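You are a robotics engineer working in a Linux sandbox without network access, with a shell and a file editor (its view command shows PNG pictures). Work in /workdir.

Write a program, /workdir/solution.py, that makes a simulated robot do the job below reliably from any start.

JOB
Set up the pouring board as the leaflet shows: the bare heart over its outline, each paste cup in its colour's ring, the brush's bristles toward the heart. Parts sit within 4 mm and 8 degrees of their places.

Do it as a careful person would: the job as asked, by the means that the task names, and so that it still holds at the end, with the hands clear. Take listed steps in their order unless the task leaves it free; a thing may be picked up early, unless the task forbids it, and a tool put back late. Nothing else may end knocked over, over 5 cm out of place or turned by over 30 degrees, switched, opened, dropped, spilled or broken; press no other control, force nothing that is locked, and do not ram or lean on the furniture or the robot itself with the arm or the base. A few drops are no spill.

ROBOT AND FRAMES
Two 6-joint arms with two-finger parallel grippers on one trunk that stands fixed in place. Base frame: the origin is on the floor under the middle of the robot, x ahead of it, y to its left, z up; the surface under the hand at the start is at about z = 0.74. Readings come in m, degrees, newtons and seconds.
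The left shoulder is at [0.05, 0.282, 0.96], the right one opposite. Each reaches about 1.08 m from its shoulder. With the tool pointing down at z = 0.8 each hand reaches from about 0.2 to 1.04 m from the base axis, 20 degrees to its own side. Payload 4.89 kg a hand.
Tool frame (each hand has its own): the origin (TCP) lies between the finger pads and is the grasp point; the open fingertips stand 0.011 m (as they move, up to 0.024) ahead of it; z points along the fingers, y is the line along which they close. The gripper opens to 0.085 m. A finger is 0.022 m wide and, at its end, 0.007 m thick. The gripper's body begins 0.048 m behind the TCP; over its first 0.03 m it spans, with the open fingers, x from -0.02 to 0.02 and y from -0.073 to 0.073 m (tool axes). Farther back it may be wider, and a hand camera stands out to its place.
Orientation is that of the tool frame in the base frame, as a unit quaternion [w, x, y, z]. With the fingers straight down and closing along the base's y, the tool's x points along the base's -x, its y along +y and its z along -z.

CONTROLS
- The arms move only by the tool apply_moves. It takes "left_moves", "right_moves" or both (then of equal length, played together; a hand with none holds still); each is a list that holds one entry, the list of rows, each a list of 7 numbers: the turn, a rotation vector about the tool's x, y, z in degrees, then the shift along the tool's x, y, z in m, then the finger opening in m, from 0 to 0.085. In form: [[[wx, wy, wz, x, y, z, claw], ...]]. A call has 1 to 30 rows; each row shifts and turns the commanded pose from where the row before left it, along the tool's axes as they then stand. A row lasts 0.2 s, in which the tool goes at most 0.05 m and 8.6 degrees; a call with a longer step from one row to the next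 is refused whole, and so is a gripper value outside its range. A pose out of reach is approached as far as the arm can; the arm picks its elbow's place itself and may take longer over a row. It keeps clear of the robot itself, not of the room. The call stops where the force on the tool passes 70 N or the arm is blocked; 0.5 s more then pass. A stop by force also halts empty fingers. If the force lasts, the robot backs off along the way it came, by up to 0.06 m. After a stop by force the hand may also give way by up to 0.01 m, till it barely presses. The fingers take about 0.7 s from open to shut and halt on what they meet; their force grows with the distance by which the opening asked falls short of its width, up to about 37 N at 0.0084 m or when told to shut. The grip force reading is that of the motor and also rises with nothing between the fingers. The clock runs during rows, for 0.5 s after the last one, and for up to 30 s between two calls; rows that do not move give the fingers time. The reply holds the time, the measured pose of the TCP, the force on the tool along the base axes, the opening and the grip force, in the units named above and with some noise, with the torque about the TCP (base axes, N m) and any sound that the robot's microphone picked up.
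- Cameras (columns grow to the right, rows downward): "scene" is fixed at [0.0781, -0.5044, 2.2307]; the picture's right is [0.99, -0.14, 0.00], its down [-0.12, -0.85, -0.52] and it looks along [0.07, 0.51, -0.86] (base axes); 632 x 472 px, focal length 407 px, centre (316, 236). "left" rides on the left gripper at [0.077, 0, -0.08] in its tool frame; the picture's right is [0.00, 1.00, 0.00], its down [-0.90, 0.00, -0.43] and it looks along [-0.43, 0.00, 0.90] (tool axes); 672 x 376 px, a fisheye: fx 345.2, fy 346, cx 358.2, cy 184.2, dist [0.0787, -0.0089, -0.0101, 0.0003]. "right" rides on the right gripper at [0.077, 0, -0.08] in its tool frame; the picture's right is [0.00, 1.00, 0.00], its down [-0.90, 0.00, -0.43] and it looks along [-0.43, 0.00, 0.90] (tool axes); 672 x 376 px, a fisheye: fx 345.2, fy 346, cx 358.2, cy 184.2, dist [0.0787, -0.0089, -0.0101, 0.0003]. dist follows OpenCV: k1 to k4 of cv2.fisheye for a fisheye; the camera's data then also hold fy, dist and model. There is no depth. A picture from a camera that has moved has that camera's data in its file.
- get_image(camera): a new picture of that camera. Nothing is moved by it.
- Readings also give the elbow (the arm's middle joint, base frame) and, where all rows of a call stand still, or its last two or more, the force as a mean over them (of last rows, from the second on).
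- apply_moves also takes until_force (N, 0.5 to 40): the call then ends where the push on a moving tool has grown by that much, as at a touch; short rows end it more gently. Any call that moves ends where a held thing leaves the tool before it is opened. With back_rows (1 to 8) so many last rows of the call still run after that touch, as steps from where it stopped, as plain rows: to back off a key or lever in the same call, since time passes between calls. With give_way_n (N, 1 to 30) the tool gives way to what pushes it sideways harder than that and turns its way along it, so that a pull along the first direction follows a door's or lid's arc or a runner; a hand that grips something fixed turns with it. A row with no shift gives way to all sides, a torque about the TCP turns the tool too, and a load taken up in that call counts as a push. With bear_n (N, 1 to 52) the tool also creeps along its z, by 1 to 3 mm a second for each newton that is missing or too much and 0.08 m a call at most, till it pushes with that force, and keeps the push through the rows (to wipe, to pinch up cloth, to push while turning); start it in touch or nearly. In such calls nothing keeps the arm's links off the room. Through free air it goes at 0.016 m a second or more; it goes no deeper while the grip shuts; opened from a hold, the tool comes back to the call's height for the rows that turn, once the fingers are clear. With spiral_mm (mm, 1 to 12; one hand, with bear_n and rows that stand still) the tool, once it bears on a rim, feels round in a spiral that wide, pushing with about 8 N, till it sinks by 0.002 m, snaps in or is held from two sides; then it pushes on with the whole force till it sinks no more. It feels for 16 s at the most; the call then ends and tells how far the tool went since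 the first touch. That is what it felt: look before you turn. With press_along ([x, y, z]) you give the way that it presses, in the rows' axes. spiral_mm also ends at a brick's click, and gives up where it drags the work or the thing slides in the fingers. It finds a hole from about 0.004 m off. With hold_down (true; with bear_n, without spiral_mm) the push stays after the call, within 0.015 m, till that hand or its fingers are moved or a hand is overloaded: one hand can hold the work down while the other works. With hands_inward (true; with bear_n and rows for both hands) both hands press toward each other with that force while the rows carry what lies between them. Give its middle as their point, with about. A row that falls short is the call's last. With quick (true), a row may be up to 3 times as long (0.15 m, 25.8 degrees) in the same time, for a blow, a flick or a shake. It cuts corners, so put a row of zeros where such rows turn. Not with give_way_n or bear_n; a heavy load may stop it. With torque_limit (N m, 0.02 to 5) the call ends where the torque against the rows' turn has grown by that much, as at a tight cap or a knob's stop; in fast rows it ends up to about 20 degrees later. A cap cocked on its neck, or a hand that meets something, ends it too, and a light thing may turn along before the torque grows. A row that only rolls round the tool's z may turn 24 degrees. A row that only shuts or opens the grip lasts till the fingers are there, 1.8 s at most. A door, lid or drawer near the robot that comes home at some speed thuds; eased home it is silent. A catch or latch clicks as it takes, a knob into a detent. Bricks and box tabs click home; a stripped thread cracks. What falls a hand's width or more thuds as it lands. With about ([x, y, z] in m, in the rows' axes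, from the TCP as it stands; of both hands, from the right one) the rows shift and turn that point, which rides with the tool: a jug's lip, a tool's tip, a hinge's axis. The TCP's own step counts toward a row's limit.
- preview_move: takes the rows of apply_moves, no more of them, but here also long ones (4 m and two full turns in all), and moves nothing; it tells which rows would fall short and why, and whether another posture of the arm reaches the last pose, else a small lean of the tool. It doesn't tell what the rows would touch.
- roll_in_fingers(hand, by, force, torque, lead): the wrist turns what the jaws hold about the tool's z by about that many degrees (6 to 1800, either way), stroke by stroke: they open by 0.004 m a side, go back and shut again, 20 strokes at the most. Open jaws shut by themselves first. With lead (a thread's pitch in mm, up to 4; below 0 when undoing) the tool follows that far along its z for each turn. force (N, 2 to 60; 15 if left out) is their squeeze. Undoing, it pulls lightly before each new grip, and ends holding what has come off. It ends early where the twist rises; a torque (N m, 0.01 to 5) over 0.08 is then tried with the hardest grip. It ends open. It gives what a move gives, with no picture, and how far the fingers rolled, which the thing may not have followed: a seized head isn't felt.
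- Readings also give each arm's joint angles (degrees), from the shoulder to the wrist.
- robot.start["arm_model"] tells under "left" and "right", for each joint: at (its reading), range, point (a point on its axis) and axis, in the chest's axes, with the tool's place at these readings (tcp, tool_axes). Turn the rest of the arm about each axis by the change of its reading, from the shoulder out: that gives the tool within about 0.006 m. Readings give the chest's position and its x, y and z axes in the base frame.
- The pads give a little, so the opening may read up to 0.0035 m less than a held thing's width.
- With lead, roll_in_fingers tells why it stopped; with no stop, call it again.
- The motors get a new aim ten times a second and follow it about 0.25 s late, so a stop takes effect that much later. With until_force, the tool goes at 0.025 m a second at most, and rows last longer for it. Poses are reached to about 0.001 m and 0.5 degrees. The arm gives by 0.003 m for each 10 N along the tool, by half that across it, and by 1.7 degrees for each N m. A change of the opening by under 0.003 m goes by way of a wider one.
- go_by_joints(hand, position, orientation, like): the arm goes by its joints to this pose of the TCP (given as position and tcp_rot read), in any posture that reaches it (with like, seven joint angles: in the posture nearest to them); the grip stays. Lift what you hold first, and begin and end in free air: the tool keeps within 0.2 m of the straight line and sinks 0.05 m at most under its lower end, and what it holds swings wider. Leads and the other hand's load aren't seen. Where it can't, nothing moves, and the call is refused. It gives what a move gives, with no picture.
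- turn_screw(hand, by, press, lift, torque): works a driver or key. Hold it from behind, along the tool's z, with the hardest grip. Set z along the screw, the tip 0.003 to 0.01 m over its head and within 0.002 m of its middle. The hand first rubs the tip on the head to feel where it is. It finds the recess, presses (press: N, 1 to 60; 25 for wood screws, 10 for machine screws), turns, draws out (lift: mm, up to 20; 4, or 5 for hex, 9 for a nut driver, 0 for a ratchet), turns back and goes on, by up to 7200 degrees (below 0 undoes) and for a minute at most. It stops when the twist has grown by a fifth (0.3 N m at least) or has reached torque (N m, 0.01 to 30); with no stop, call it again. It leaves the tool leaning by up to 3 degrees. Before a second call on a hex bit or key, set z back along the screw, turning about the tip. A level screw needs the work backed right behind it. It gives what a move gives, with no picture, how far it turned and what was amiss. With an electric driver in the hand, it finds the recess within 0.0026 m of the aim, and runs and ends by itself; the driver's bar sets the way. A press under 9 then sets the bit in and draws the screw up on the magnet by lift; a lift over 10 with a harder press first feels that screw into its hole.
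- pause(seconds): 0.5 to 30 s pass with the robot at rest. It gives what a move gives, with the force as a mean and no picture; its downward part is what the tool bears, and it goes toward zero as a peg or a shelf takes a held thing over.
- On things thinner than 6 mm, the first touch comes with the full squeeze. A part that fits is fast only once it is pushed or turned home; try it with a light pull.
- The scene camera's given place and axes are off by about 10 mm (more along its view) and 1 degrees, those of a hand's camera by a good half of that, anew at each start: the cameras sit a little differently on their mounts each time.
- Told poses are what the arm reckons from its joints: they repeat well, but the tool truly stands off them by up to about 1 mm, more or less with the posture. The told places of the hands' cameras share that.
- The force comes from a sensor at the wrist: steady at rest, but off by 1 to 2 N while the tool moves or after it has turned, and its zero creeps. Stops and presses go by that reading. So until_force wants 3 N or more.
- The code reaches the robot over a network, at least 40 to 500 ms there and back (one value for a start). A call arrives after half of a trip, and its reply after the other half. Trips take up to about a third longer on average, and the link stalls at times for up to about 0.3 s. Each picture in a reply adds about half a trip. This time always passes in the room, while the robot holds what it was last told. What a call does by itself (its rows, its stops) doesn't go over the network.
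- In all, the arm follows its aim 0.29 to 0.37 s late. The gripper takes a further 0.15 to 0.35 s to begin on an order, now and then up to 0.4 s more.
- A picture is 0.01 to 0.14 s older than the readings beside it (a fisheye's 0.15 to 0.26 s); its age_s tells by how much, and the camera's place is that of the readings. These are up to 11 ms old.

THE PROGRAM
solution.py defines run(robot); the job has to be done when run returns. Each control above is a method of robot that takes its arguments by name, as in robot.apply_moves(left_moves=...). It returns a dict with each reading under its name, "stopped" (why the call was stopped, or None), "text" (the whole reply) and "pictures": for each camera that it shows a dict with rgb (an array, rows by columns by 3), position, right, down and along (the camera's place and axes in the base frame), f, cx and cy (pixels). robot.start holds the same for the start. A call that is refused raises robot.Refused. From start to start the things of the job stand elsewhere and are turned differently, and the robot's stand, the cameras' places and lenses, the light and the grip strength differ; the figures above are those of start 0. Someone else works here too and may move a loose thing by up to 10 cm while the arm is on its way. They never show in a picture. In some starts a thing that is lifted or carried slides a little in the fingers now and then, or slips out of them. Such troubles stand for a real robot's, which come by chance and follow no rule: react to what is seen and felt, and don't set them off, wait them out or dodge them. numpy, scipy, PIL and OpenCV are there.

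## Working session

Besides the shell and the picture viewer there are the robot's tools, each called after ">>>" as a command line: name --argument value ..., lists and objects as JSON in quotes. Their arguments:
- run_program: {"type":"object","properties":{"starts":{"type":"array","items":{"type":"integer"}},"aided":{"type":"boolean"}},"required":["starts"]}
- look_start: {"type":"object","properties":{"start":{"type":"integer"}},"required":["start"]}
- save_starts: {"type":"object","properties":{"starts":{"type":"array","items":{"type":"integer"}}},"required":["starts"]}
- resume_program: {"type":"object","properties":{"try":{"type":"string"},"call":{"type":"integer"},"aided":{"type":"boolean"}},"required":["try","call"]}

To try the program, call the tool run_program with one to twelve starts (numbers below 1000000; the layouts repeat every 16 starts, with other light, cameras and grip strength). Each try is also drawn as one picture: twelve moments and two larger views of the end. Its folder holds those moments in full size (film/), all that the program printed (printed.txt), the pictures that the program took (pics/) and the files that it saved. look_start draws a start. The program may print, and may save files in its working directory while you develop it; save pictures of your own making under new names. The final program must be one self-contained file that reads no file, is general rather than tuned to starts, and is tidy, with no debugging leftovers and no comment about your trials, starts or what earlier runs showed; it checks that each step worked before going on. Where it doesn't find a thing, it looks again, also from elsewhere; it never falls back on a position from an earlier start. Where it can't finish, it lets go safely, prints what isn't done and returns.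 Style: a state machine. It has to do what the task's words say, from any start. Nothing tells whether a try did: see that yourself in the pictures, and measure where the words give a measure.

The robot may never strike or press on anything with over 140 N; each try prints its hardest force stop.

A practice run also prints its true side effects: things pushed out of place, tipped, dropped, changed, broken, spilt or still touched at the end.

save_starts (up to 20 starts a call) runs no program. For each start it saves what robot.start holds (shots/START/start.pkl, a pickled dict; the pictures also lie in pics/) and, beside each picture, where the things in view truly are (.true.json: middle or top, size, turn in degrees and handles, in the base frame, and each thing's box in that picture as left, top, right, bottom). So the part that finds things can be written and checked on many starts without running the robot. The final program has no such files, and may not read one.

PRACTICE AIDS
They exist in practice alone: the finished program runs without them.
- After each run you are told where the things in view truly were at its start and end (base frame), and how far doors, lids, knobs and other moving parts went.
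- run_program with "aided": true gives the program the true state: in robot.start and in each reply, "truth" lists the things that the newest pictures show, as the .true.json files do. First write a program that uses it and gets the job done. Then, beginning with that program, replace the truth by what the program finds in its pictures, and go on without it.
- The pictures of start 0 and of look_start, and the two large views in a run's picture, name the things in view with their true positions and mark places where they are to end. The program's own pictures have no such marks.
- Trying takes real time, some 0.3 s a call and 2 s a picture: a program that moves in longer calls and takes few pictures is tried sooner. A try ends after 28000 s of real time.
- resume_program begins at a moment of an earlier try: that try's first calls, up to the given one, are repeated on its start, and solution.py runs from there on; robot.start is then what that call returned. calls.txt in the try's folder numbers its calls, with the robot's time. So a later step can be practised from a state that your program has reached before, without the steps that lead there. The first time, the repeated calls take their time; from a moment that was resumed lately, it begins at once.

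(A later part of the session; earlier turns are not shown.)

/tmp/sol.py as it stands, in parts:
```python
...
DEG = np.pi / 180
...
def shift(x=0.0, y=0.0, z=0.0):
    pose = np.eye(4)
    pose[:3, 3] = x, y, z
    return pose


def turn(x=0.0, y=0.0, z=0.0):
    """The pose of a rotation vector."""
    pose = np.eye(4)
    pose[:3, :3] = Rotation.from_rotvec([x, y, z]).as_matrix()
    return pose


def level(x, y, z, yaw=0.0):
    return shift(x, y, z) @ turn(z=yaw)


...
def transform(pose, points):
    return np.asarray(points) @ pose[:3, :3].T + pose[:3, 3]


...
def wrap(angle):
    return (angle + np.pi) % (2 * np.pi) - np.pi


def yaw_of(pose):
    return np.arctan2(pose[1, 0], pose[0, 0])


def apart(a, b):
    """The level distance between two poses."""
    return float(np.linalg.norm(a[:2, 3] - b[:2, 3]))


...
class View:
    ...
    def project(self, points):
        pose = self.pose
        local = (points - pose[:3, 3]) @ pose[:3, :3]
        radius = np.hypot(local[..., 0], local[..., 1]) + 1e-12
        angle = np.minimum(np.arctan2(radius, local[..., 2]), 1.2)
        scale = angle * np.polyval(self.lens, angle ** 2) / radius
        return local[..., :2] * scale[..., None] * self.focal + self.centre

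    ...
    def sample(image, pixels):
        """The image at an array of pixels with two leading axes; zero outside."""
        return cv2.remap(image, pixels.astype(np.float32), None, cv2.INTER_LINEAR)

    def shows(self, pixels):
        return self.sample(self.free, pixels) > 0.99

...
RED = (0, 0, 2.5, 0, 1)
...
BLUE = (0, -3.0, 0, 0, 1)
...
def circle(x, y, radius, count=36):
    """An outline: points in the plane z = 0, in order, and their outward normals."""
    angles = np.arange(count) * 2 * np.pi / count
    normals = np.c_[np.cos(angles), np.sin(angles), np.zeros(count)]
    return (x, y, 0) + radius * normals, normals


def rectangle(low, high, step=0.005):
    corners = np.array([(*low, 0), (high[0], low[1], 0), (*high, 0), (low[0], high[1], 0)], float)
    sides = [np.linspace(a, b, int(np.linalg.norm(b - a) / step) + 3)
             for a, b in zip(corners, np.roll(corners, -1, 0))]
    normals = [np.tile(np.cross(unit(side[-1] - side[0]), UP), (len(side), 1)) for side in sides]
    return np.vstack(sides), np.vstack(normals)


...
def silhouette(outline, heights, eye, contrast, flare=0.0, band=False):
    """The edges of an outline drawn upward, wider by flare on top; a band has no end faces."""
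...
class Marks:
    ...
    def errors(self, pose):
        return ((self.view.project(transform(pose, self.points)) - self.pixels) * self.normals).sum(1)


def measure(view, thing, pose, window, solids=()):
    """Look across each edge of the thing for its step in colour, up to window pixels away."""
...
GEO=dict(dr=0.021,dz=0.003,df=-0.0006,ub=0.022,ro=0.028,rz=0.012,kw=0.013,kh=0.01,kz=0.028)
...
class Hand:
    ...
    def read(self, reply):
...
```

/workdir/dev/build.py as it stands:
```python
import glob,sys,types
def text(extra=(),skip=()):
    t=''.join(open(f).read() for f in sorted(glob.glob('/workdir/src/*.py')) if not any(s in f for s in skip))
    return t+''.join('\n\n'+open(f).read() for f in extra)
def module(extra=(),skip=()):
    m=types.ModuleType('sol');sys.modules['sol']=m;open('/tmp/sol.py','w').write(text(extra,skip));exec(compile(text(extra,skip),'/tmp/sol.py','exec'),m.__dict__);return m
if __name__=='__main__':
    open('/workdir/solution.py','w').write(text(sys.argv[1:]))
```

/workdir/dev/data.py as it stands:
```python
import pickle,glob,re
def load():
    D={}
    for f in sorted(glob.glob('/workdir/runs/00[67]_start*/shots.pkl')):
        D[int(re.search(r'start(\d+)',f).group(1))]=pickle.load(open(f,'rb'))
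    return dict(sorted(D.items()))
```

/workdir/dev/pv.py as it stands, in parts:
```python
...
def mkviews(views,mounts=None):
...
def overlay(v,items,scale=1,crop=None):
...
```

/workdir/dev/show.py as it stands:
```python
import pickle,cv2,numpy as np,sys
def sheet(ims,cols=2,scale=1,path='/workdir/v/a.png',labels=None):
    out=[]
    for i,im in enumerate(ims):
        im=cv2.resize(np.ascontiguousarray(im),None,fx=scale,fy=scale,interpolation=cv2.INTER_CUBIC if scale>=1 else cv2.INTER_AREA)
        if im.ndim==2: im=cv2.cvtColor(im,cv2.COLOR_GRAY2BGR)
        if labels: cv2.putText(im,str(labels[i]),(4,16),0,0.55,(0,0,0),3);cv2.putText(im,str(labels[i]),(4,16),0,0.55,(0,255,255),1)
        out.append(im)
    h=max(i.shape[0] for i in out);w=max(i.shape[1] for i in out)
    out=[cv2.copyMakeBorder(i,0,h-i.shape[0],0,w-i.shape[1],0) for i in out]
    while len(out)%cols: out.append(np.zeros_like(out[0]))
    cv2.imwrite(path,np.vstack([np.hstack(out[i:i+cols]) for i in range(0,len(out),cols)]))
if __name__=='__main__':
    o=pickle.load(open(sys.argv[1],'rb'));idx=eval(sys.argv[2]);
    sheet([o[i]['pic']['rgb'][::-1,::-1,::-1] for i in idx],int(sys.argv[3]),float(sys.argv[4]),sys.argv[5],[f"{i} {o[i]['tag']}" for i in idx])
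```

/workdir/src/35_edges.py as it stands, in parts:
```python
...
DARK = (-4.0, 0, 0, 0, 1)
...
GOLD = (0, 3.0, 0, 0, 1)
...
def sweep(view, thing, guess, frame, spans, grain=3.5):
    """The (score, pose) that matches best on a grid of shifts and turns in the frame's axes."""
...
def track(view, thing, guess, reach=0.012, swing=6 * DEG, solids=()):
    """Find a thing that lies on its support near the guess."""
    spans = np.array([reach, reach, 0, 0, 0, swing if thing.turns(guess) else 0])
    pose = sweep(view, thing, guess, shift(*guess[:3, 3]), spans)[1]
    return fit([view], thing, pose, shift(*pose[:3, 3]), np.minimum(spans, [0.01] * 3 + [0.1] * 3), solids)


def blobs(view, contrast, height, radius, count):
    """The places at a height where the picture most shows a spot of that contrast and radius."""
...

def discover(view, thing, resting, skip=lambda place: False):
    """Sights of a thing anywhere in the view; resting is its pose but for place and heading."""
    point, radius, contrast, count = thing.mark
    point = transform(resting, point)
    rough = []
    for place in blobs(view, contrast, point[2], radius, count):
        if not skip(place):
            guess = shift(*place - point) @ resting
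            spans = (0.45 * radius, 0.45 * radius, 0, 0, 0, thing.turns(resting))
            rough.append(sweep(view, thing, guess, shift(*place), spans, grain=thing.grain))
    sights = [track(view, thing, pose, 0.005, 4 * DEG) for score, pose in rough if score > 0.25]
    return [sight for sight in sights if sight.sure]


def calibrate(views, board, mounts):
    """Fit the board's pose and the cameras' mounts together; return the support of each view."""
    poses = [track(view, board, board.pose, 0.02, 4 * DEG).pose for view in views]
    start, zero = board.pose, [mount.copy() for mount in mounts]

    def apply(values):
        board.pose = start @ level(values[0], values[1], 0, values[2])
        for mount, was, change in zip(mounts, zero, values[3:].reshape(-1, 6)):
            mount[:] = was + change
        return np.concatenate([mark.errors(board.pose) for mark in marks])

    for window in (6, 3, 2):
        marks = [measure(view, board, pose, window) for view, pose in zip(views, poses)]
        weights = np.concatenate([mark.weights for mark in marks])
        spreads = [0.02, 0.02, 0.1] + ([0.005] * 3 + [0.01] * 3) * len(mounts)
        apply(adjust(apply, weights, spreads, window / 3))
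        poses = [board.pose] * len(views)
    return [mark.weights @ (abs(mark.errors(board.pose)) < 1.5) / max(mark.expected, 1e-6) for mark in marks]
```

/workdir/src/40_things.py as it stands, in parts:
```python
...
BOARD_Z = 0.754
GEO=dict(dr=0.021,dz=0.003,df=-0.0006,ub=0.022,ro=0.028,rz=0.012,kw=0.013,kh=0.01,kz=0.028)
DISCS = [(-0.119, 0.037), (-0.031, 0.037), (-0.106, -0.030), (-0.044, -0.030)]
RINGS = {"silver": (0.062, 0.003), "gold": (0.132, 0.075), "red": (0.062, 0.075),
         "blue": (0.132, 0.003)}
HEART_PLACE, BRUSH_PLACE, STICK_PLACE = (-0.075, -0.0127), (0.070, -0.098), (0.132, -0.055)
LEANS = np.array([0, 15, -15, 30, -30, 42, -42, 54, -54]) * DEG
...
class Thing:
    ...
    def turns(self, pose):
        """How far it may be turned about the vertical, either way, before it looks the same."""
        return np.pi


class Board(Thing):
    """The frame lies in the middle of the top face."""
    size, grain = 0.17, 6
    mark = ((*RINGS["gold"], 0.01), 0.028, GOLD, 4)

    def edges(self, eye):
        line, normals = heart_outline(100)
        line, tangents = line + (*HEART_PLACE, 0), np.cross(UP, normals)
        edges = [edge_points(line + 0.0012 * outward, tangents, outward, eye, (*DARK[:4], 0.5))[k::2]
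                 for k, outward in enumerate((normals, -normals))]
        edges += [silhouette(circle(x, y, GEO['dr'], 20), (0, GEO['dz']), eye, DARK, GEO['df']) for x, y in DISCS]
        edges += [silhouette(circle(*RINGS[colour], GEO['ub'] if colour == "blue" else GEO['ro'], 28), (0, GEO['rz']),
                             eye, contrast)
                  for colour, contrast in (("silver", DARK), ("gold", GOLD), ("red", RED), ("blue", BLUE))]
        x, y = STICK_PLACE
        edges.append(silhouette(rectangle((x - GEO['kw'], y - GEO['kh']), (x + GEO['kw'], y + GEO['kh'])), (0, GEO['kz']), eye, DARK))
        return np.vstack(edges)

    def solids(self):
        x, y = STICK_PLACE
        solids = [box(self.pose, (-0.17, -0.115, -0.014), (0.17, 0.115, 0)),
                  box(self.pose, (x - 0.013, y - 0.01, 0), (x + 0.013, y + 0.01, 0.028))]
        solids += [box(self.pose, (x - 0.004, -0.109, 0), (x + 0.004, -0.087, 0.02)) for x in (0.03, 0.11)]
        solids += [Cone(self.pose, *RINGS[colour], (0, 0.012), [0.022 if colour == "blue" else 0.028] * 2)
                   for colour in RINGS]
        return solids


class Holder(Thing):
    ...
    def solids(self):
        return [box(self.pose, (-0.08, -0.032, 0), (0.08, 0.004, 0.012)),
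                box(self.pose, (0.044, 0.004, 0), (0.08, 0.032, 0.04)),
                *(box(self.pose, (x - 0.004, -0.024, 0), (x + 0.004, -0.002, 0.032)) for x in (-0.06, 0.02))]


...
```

View /workdir/v/a.png

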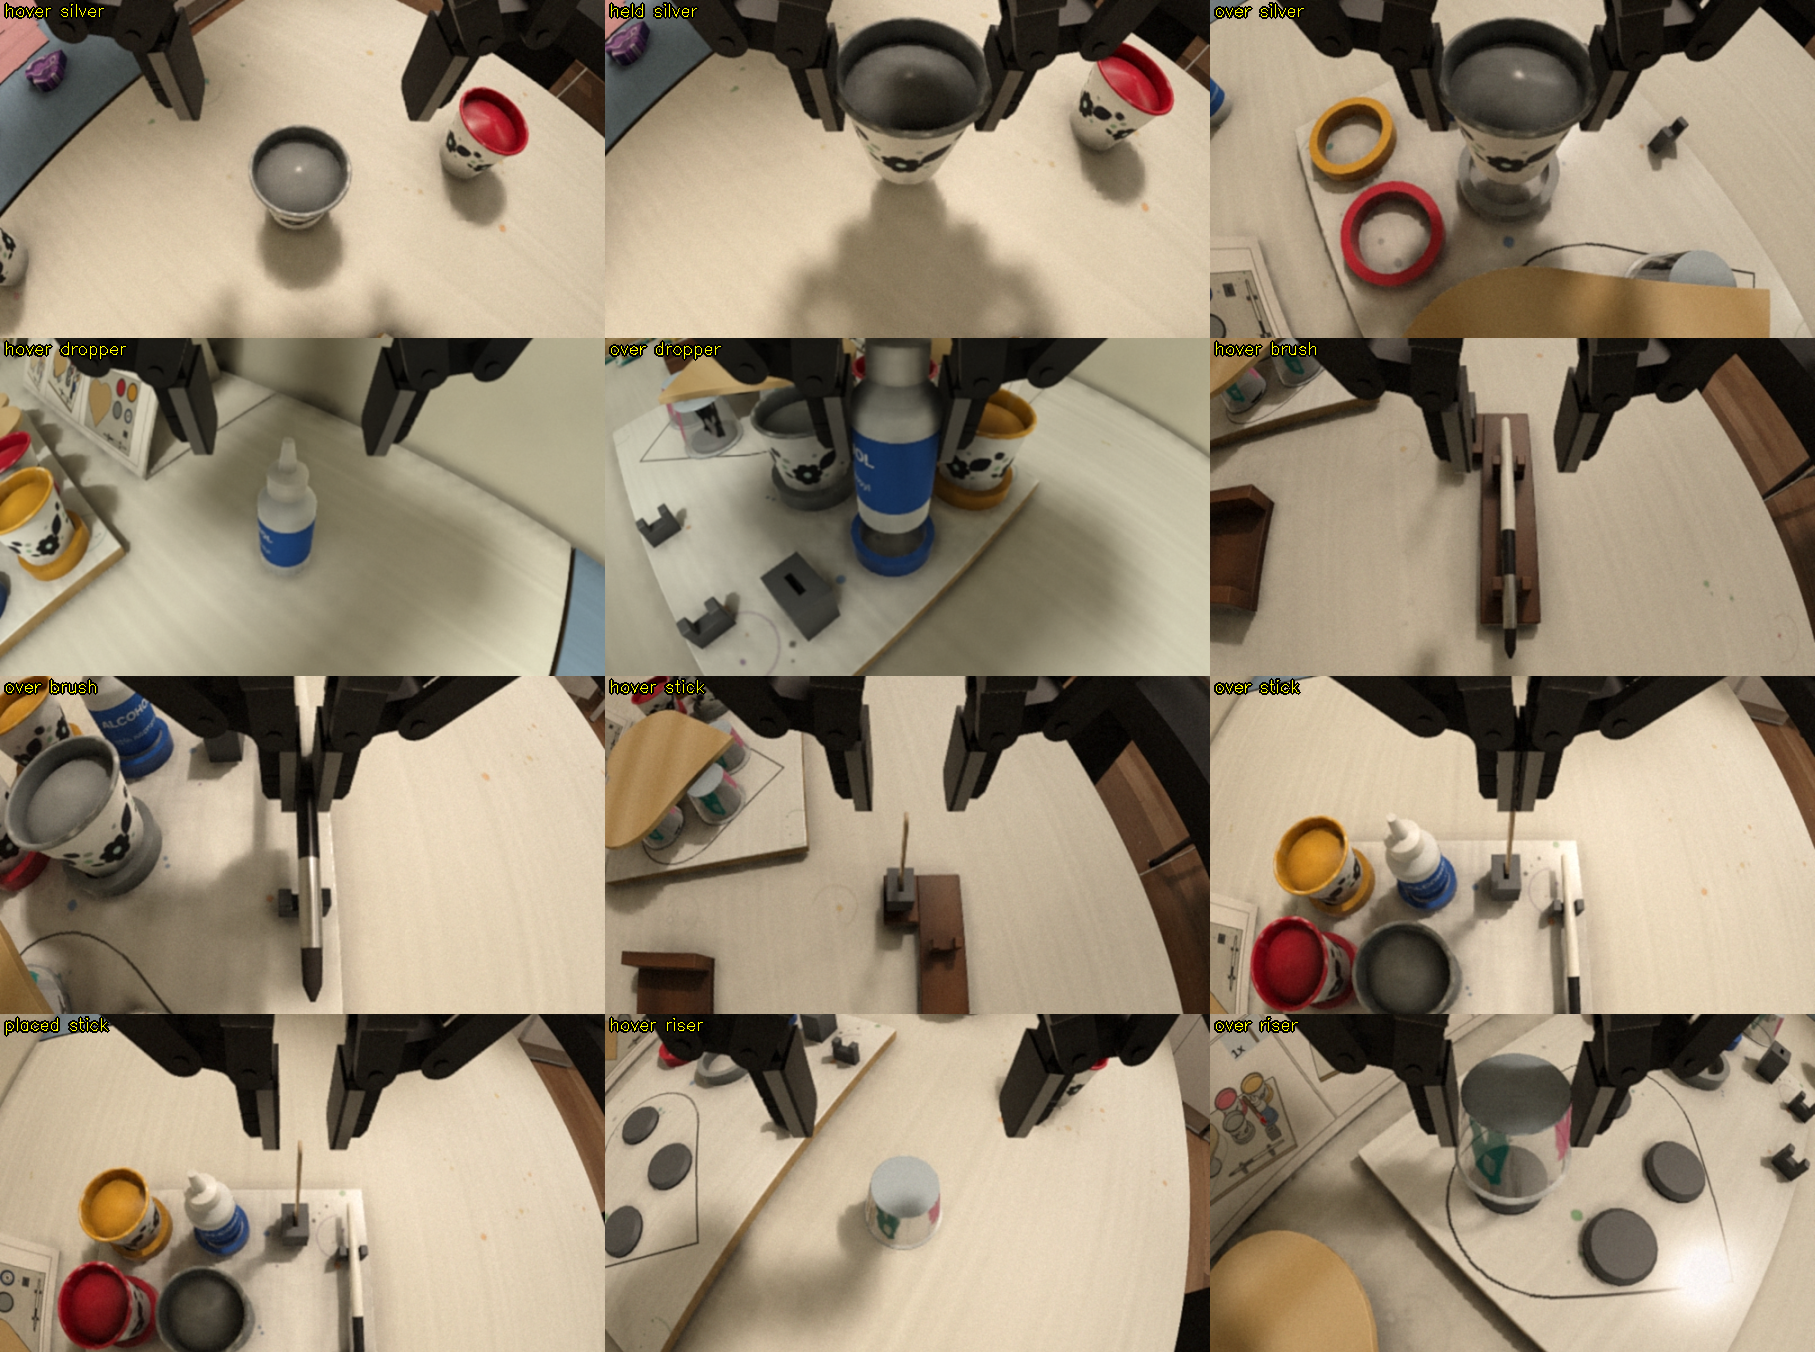

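```bash
cd /workdir && python - <<'E'
import re
p='src/40_things.py';t=open(p).read()
t=t.replace('mark = ((*RINGS["gold"], 0.01), 0.028, GOLD, 4)','mark = ((*DISCS[1], 0.003), 0.021, DARK, 14)')
open(p,'w').write(t)
p='src/35_edges.py';t=open(p).read()
old=t[t.index('def discover'):t.index('def calibrate')]
new='''def discover(view, thing, resting, skip=lambda place: False):
    """Sights of a thing anywhere in the view; resting is its pose but for place and heading."""
    point, radius, contrast, count = thing.mark
    point = transform(resting, point)
    for place in blobs(view, contrast, point[2], radius, count):
        if not skip(place):
            spans = (0.45 * radius, 0.45 * radius, 0, 0, 0, thing.turns(resting))
            score, pose = sweep(view, thing, shift(*place - point) @ resting, shift(*place), spans, thing.grain)
            if score > 0.25 and (sight := track(view, thing, pose, 0.006, 4 * DEG)).sure:
                yield sight


'''
open(p,'w').write(t.replace(old,new))
E
cd dev && cat > c1.py <<'E'
from pv import *
D=load();CAL={}
for s,d in D.items():
    hands,V=mkviews(d['views']);t=[t for t in d['things'] if t['name']=='pouring board'][0];T=level(*t['centre'][:2],BOARD_Z,t['yaw']*DEG)
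    b=Board('b');t0=time.time();S=[x for v in V[2:4] for x in discover(v,b,shift(z=BOARD_Z))];t1=time.time()
    o=[f"{apart(x.pose,T)*1000:.0f}/{x.support:.2f}/{x.seen:.2f}" for x in S]
    if not S: print(s,'NONE');continue
    b.pose=max(S,key=lambda x:x.support*x.seen).pose
    sup=calibrate([v for v in V if v.tag=='board'],b,[h.mount for h in hands.values()])
    print(s,o,f'{t1-t0:.1f}s {time.time()-t1:.1f}s',((b.pose-T)[:2,3]*1000).round(1),round(wrap(yaw_of(b.pose)-yaw_of(T))/DEG,2),np.round(sup,2))
    CAL[s]=({n:h.mount for n,h in hands.items()},b.pose)
pickle.dump(CAL,open('cal.pkl','wb'))
E
python c1.py
```

```text
0 ['8/0.86/1.00', '10/0.96/0.43'] 9.2s 0.8s [0.3 0.5] 0.47 [0.86 0.81 0.88 0.86 0.88 0.82 0.91 0.89]
1 ['5/0.81/0.64', '5/0.87/1.00'] 8.7s 0.8s [-0.1  0.1] 0.31 [0.82 0.82 0.82 0.87 0.87 0.85 0.85 0.86]
3 ['18/0.79/1.00'] 8.9s 0.8s [0.5 0.2] -0.41 [0.87 0.82 0.86 0.84 0.87 0.8  0.86 0.82]
4 ['7/0.84/1.00'] 8.5s 0.8s [-0.4  0.2] 0.52 [0.82 0.79 0.83 0.86 0.85 0.75 0.8  0.81]
5 ['7/0.77/0.89', '4/0.88/0.77'] 9.4s 0.7s [1.  0.2] 0.01 [0.83 0.88 0.83 0.88 0.7  0.8  0.73]
6 ['10/0.63/0.88', '8/0.66/1.00'] 9.0s 0.7s [-0.3  0.5] 0.34 [0.82 0.8  0.85 0.86 0.81 0.83 0.89]
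7 ['12/0.67/0.55'] 7.8s 0.7s [ 1.5 -1. ] -0.37 [0.89 0.84 0.89 0.87 0.91 0.89 0.88 0.85]
8 ['11/0.63/0.94', '6/0.69/1.00'] 8.9s 0.8s [0.5 0.2] 0.22 [0.85 0.83 0.86 0.84 0.9  0.94 0.9  0.83]
9 ['7/0.82/0.63', '7/0.88/1.00'] 7.9s 0.7s [ 0.  -0.9] -0.58 [0.84 0.85 0.82 0.88 0.87 0.89 0.86 0.88]
10 ['3/0.72/0.71', '3/0.75/1.00'] 9.1s 0.8s [-0.  -0.2] 0.44 [0.84 0.85 0.86 0.87 0.83 0.84 0.83 0.88]
11 ['3/0.70/0.90', '1/0.73/0.66'] 8.6s 0.8s [0.5 0.7] 0.19 [0.84 0.8  0.85 0.86 0.84 0.84 0.92 0.87]
12 ['5/0.89/0.96', '4/0.86/0.69'] 8.0s 0.7s [-0.  -0.1] 0.59 [0.94 0.88 0.91 0.91 0.9  0.82 0.85 0.83]
14 ['5/0.88/1.00'] 8.6s 0.8s [0.5 0.3] 0.39 [0.87 0.83 0.83 0.84 0.83 0.75 0.83 0.69]
15 ['13/0.62/0.95'] 8.3s 0.4s [1.1 0.4] 0.64 [0.88 0.87 0.81 0.9  0.89]
```

```bash
cd /workdir/dev && cat > g1.py <<'E'
from pv import *
M=sys.modules['sol']
D=load();CAL=pickle.load(open('cal.pkl','rb'));S=[]
for s,d in D.items():
    hands,V=mkviews([v for v in d['views'] if v['tag']=='board'],CAL[s][0]);b=Board('b');b.pose=CAL[s][1];S.append((hands,V,b))
def cost():
    c=n=0
    for hands,V,b in S:
        for v in V[::2]:
            m=measure(v,b,b.pose,3);e=m.errors(b.pose);c+=m.weights@np.log1p((e/0.6)**2);n+=m.weights.sum()
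    return c/n
def setter(k):
    def f(d):
        if k in GEO: GEO[k]+=d
        elif k[0]=='D': p=list(DISCS[k[1]]);p[k[2]]+=d;DISCS[k[1]]=tuple(p)
        elif k[0]=='R': p=list(RINGS[k[1]]);p[k[2]]+=d;RINGS[k[1]]=tuple(p)
        elif k[0]=='H': p=list(M.HEART_PLACE);p[k[1]]+=d;M.HEART_PLACE=tuple(p)
        elif k[0]=='S': p=list(M.STICK_PLACE);p[k[1]]+=d;M.STICK_PLACE=tuple(p)
    return f
keys=list(GEO)+[('D',i,j) for i in range(4) for j in range(2)]+[('R',i,j) for i in RINGS for j in range(2)]+[(a,j) for a in 'HS' for j in range(2)]
for it in range(3):
    for k in keys:
        f=setter(k);h=0.0004;c0=cost();f(h);c1=cost();f(-2*h);c2=cost();f(h)
        den=c1+c2-2*c0;f(float(np.clip(h*(c2-c1)/(2*den),-2*h,2*h)) if den>0 else h*float(np.sign(c2-c1)))
    for hands,V,b in S: calibrate(V,b,[h.mount for h in hands.values()])
    print(cost(),{k:round(v*1000,2) for k,v in GEO.items()},(np.array(DISCS)*1000).round(1).tolist(),(np.array(list(RINGS.values()))*1000).round(1).tolist(),np.array([M.HEART_PLACE,M.STICK_PLACE]).ravel()*1000)
print(np.mean([h.mount for hands,_,_ in S for h in hands.values()],0)*1000,np.std([h.mount for hands,_,_ in S for h in hands.values()],0)*1000)
hands,V,b=S[11];sheet([overlay(V[0],[(b,b.pose)],2.5)],1)
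E
python g1.py
```

```text
0.4493780978533073 {'dr': 20.24, 'dz': 3.8, 'df': -0.34, 'ub': 21.2, 'ro': 27.5, 'rz': 12.44, 'kw': 12.66, 'kh': 9.86, 'kz': 28.13} [[-119.0, 37.1], [-30.9, 37.1], [-106.0, -30.0], [-44.0, -30.0]] [[62.4, 2.5], [132.3, 75.2], [62.2, 75.1], [132.4, 3.0]] [-75.036 -12.982 132.148 -55.148]
0.42812332067509723 {'dr': 20.29, 'dz': 3.65, 'df': -0.32, 'ub': 21.09, 'ro': 27.35, 'rz': 12.26, 'kw': 12.68, 'kh': 9.81, 'kz': 28.0} [[-119.0, 37.1], [-30.9, 37.1], [-106.0, -30.0], [-44.0, -30.0]] [[62.5, 2.5], [132.4, 75.2], [62.3, 75.1], [132.5, 3.0]] [-74.982 -13.018 132.199 -55.173]
0.4143589325122002 {'dr': 20.31, 'dz': 3.49, 'df': -0.3, 'ub': 21.09, 'ro': 27.33, 'rz': 11.78, 'kw': 12.71, 'kh': 9.81, 'kz': 27.82} [[-119.0, 37.1], [-30.9, 37.1], [-106.0, -30.0], [-44.0, -30.0]] [[62.6, 2.4], [132.5, 75.2], [62.3, 75.2], [132.6, 3.1]] [-74.96  -13.034 132.228 -55.164]
[-0.142 -1.093  1.342 -1.036  1.474 -1.366] [ 3.33   4.217  6.558  5.889  5.985 11.482]
```

View /workdir/v/a.png

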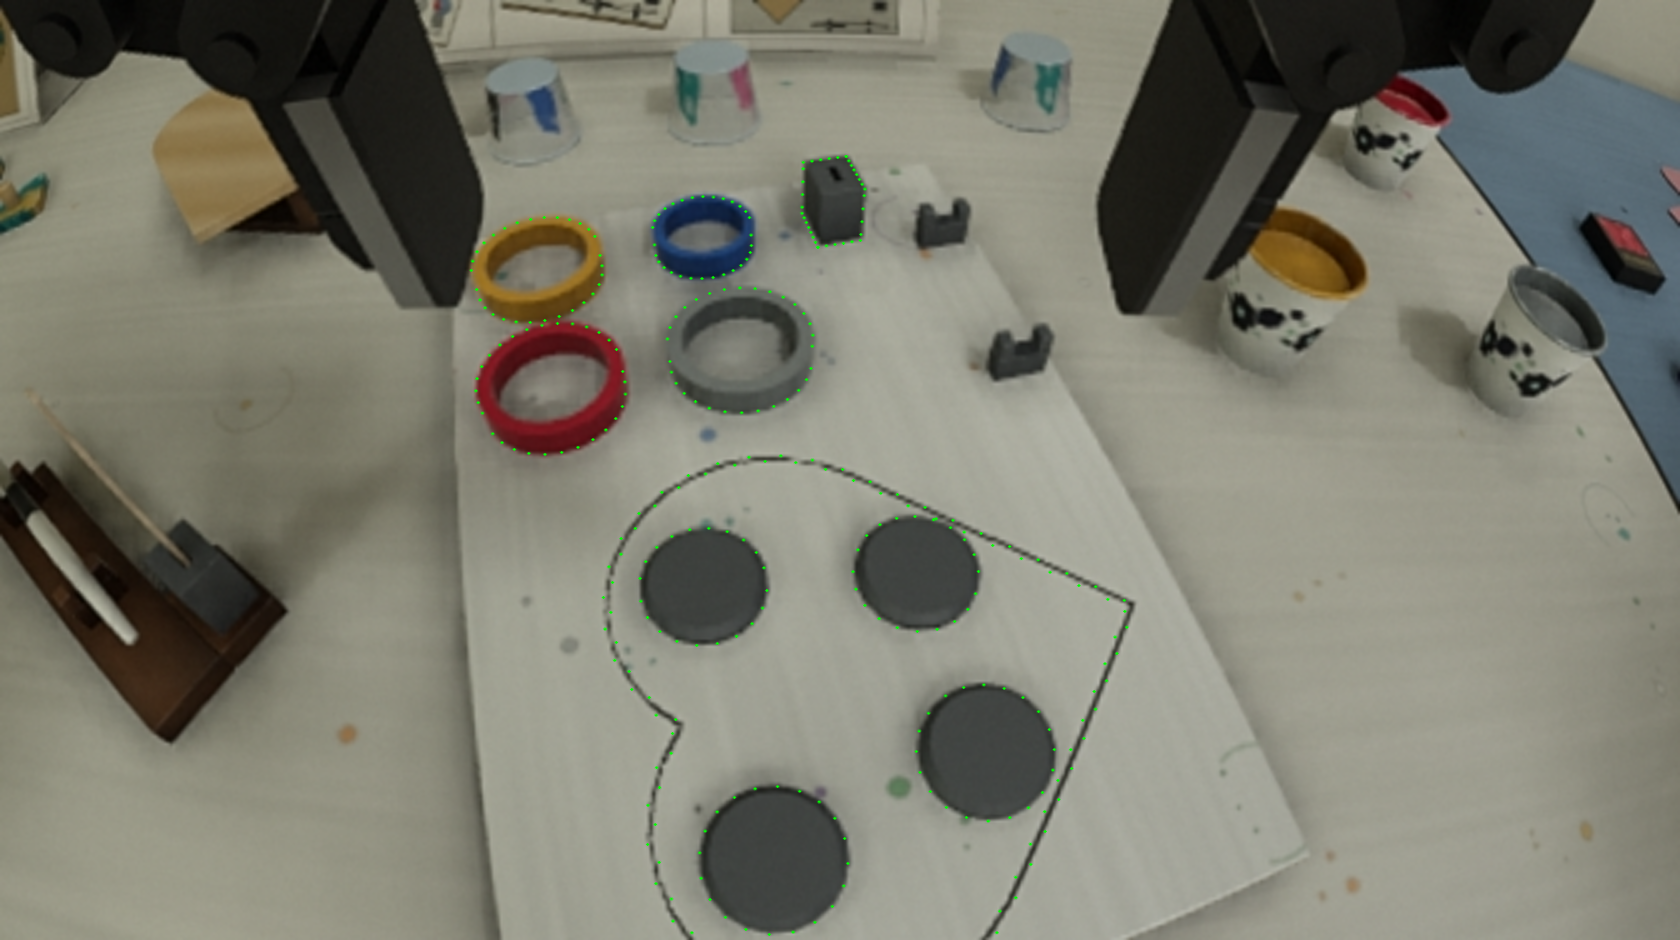

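```bash
cd /workdir && python - <<'E'
p='src/40_things.py';t=open(p).read()
t=t.replace('''GEO=dict(dr=0.021,dz=0.003,df=-0.0006,ub=0.022,ro=0.028,rz=0.012,kw=0.013,kh=0.01,kz=0.028)
''','GEO={}\n')
t=t.replace('''RINGS = {"silver": (0.062, 0.003), "gold": (0.132, 0.075), "red": (0.062, 0.075),
         "blue": (0.132, 0.003)}
HEART_PLACE, BRUSH_PLACE, STICK_PLACE = (-0.075, -0.0127), (0.070, -0.098), (0.132, -0.055)''','''RINGS = {"silver": (0.0623, 0.0027), "gold": (0.1324, 0.0751), "red": (0.0623, 0.0751),
         "blue": (0.1324, 0.003)}
COLOURS = {"silver": DARK, "gold": GOLD, "red": RED, "blue": BLUE}
HEART_PLACE, BRUSH_PLACE, STICK_PLACE = (-0.075, -0.013), (0.070, -0.098), (0.1322, -0.0551)''')
old=t[t.index("        edges += [silhouette(circle(x, y, GEO['dr']"):t.index("    def solids(self):\n        x, y = STICK_PLACE")]
t=t.replace(old,'''        edges += [silhouette(circle(x, y, 0.0203, 20), (0, 0.0035), eye, DARK, -0.0003) for x, y in DISCS]
        edges += [silhouette(circle(*RINGS[colour], 0.0211 if colour == "blue" else 0.0273, 28), (0, 0.012),
                             eye, contrast) for colour, contrast in COLOURS.items()]
        block = rectangle(np.subtract(STICK_PLACE, (0.0127, 0.0098)), np.add(STICK_PLACE, (0.0127, 0.0098)))
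        return np.vstack([*edges, silhouette(block, (0, 0.028), eye, DARK)])

''')
open(p,'w').write(t)
E
cd dev && python c1.py >/dev/null && cat > t2.py <<'E'
from pv import *
D=load();CAL=pickle.load(open('cal.pkl','rb'))
ims=[]
for s in (1,4,8,9):
    d=D[s];hands,V=mkviews(d['views'],CAL[s][0]);t=[t for t in d['things'] if 'pouring leaflet' in t['name']][0]
    T=level(*t['centre'][:2],0.74,t['yaw']*DEG)@shift(y=-0.0965)@turn(x=np.arctan2(0.265,0.193))
    P=np.stack(np.broadcast_arrays(np.arange(-0.24,0.24,0.0005)[None],np.arange(0.22,-0.02,-0.0005)[:,None],0),-1);P=transform(T,P)
    v=max([v for v in V if v.tag=='survey'],key=lambda v:v.shows(v.project(P)).mean())
    im=cv2.remap(v.rgb[:,:,::-1].copy(),v.project(P).astype(np.float32),None,cv2.INTER_CUBIC)
    for x in range(-200,201,50): cv2.putText(im,str(x),(480+2*x-10,475),0,0.4,(255,0,0));cv2.line(im,(480+2*x,440),(480+2*x,460),(255,0,0))
    for y in range(0,201,50): cv2.putText(im,str(y),(2,440-2*y),0,0.4,(255,0,0));cv2.line(im,(25,440-2*y),(45,440-2*y),(255,0,0))
    ims.append(im);print(t)
sheet(ims,2)
E
python t2.py
```

```text
{'name': 'pouring leaflet', 'centre': [1.026, 0.11, 0.873], 'size': [0.42, 0.193, 0.265], 'yaw': -93.0, 'tilt': 0, 'foot_top_z': [0.74, 1.005]}
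{'name': 'pouring leaflet', 'centre': [1.039, 0.06, 0.873], 'size': [0.42, 0.193, 0.265], 'yaw': -90.0, 'tilt': 0, 'foot_top_z': [0.74, 1.005]}
{'name': 'pouring leaflet', 'centre': [0.943, 0.146, 0.873], 'size': [0.42, 0.193, 0.265], 'yaw': -89.0, 'tilt': 0, 'foot_top_z': [0.74, 1.005]}
{'name': 'pouring leaflet', 'centre': [1.039, 0.215, 0.873], 'size': [0.42, 0.193, 0.265], 'yaw': -88.0, 'tilt': 0, 'foot_top_z': [0.74, 1.005]}
```

View /workdir/v/a.png

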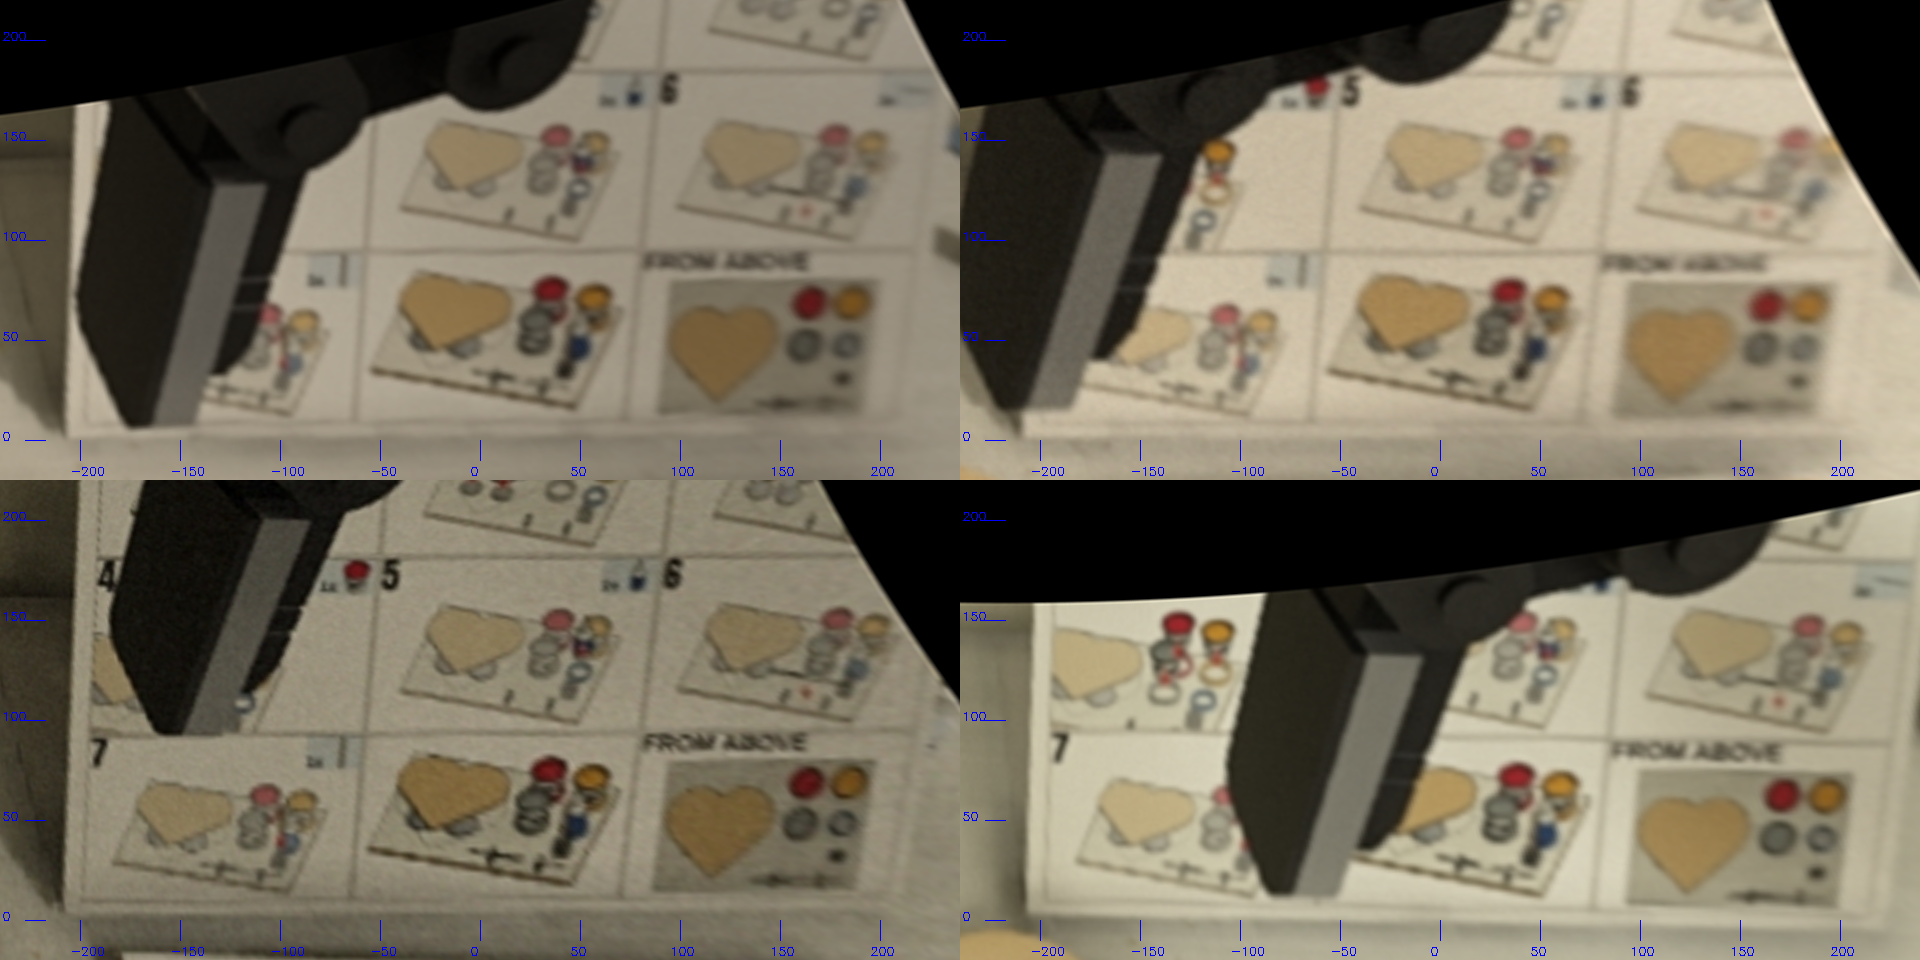

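```bash
cd /workdir/dev && cat > t2.py <<'E'
from pv import *
D=load();CAL=pickle.load(open('cal.pkl','rb'))
VS=[]
for s in D:
    d=D[s];hands,V=mkviews(d['views'],CAL[s][0]);t=[t for t in d['things'] if 'pouring leaflet' in t['name']][0]
    VS+=[(v,level(*t['centre'][:2],0.74,t['yaw']*DEG)) for v in V if v.tag in('survey','board')]
def mean(a,o,step=0.002,rgb=False):
    G=np.stack(np.broadcast_arrays(np.arange(-0.24,0.24,step)[None],np.arange(0.3,-0.02,-step)[:,None],0),-1);S=0;W=0
    for v,T in VS:
        u=v.project(transform(T@shift(y=-o)@turn(x=a*DEG),G));w=v.shows(u)*1.0
        S=S+v.sample(v.rgb.astype(np.float32) if rgb else v.channels,u)*w[...,None];W=W+w
    return S/(W[...,None]+1e-6)
for a in (62,66,70,74):
    print(a,[round(float(np.mean(np.diff(mean(a,o)[70:150,20:220,1],axis=1)**2))*1e4,1) for o in (0.09,0.0935,0.0965,0.1)])
im=mean(70,0.0965,0.0005,True)[:,:,::-1];im=np.clip(im*1.3,0,255).astype(np.uint8).copy()
for x in range(-200,201,25): cv2.putText(im,str(x),(480+2*x-10,635),0,0.4,(255,0,0));cv2.line(im,(480+2*x,600),(480+2*x,620),(255,0,0))
for y in range(0,301,25): cv2.putText(im,str(y),(2,600-2*y),0,0.4,(255,0,0));cv2.line(im,(25,600-2*y),(45,600-2*y),(255,0,0))
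sheet([im],1)
E
python t2.py
```

```text
62 [6.1, 8.1, 8.2, 6.3]
66 [6.9, 6.0, 4.6, 3.1]
70 [5.1, 3.7, 2.6, 1.9]
74 [3.2, 2.3, 1.7, 1.3]
```

View /workdir/v/a.png

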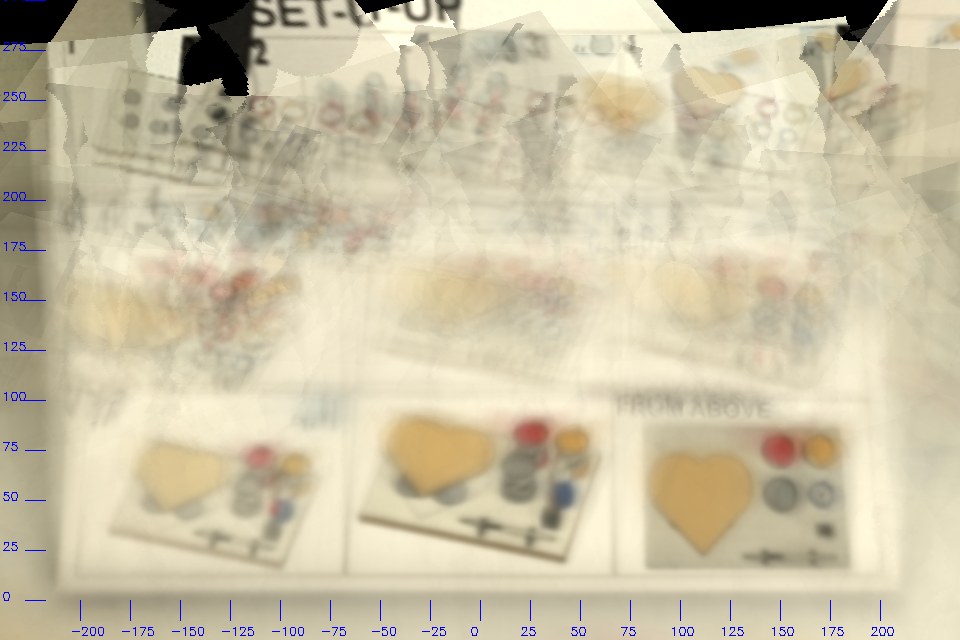

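```bash
cd /workdir/dev && sed -i 's/for a in (62,66,70,74)/for a in (58,60,62,64)/; s/(0.09,0.0935,0.0965,0.1)/(0.093,0.095,0.097,0.099,0.101)/; s/mean(70,0.0965/mean(60,0.098/' t2.py && python t2.py
```

```text
58 [3.7, 4.5, 5.6, 6.7, 7.6]
60 [5.5, 6.8, 8.0, 8.5, 8.1]
62 [7.9, 8.4, 8.0, 7.0, 5.7]
64 [7.6, 7.0, 6.0, 4.8, 3.8]
```

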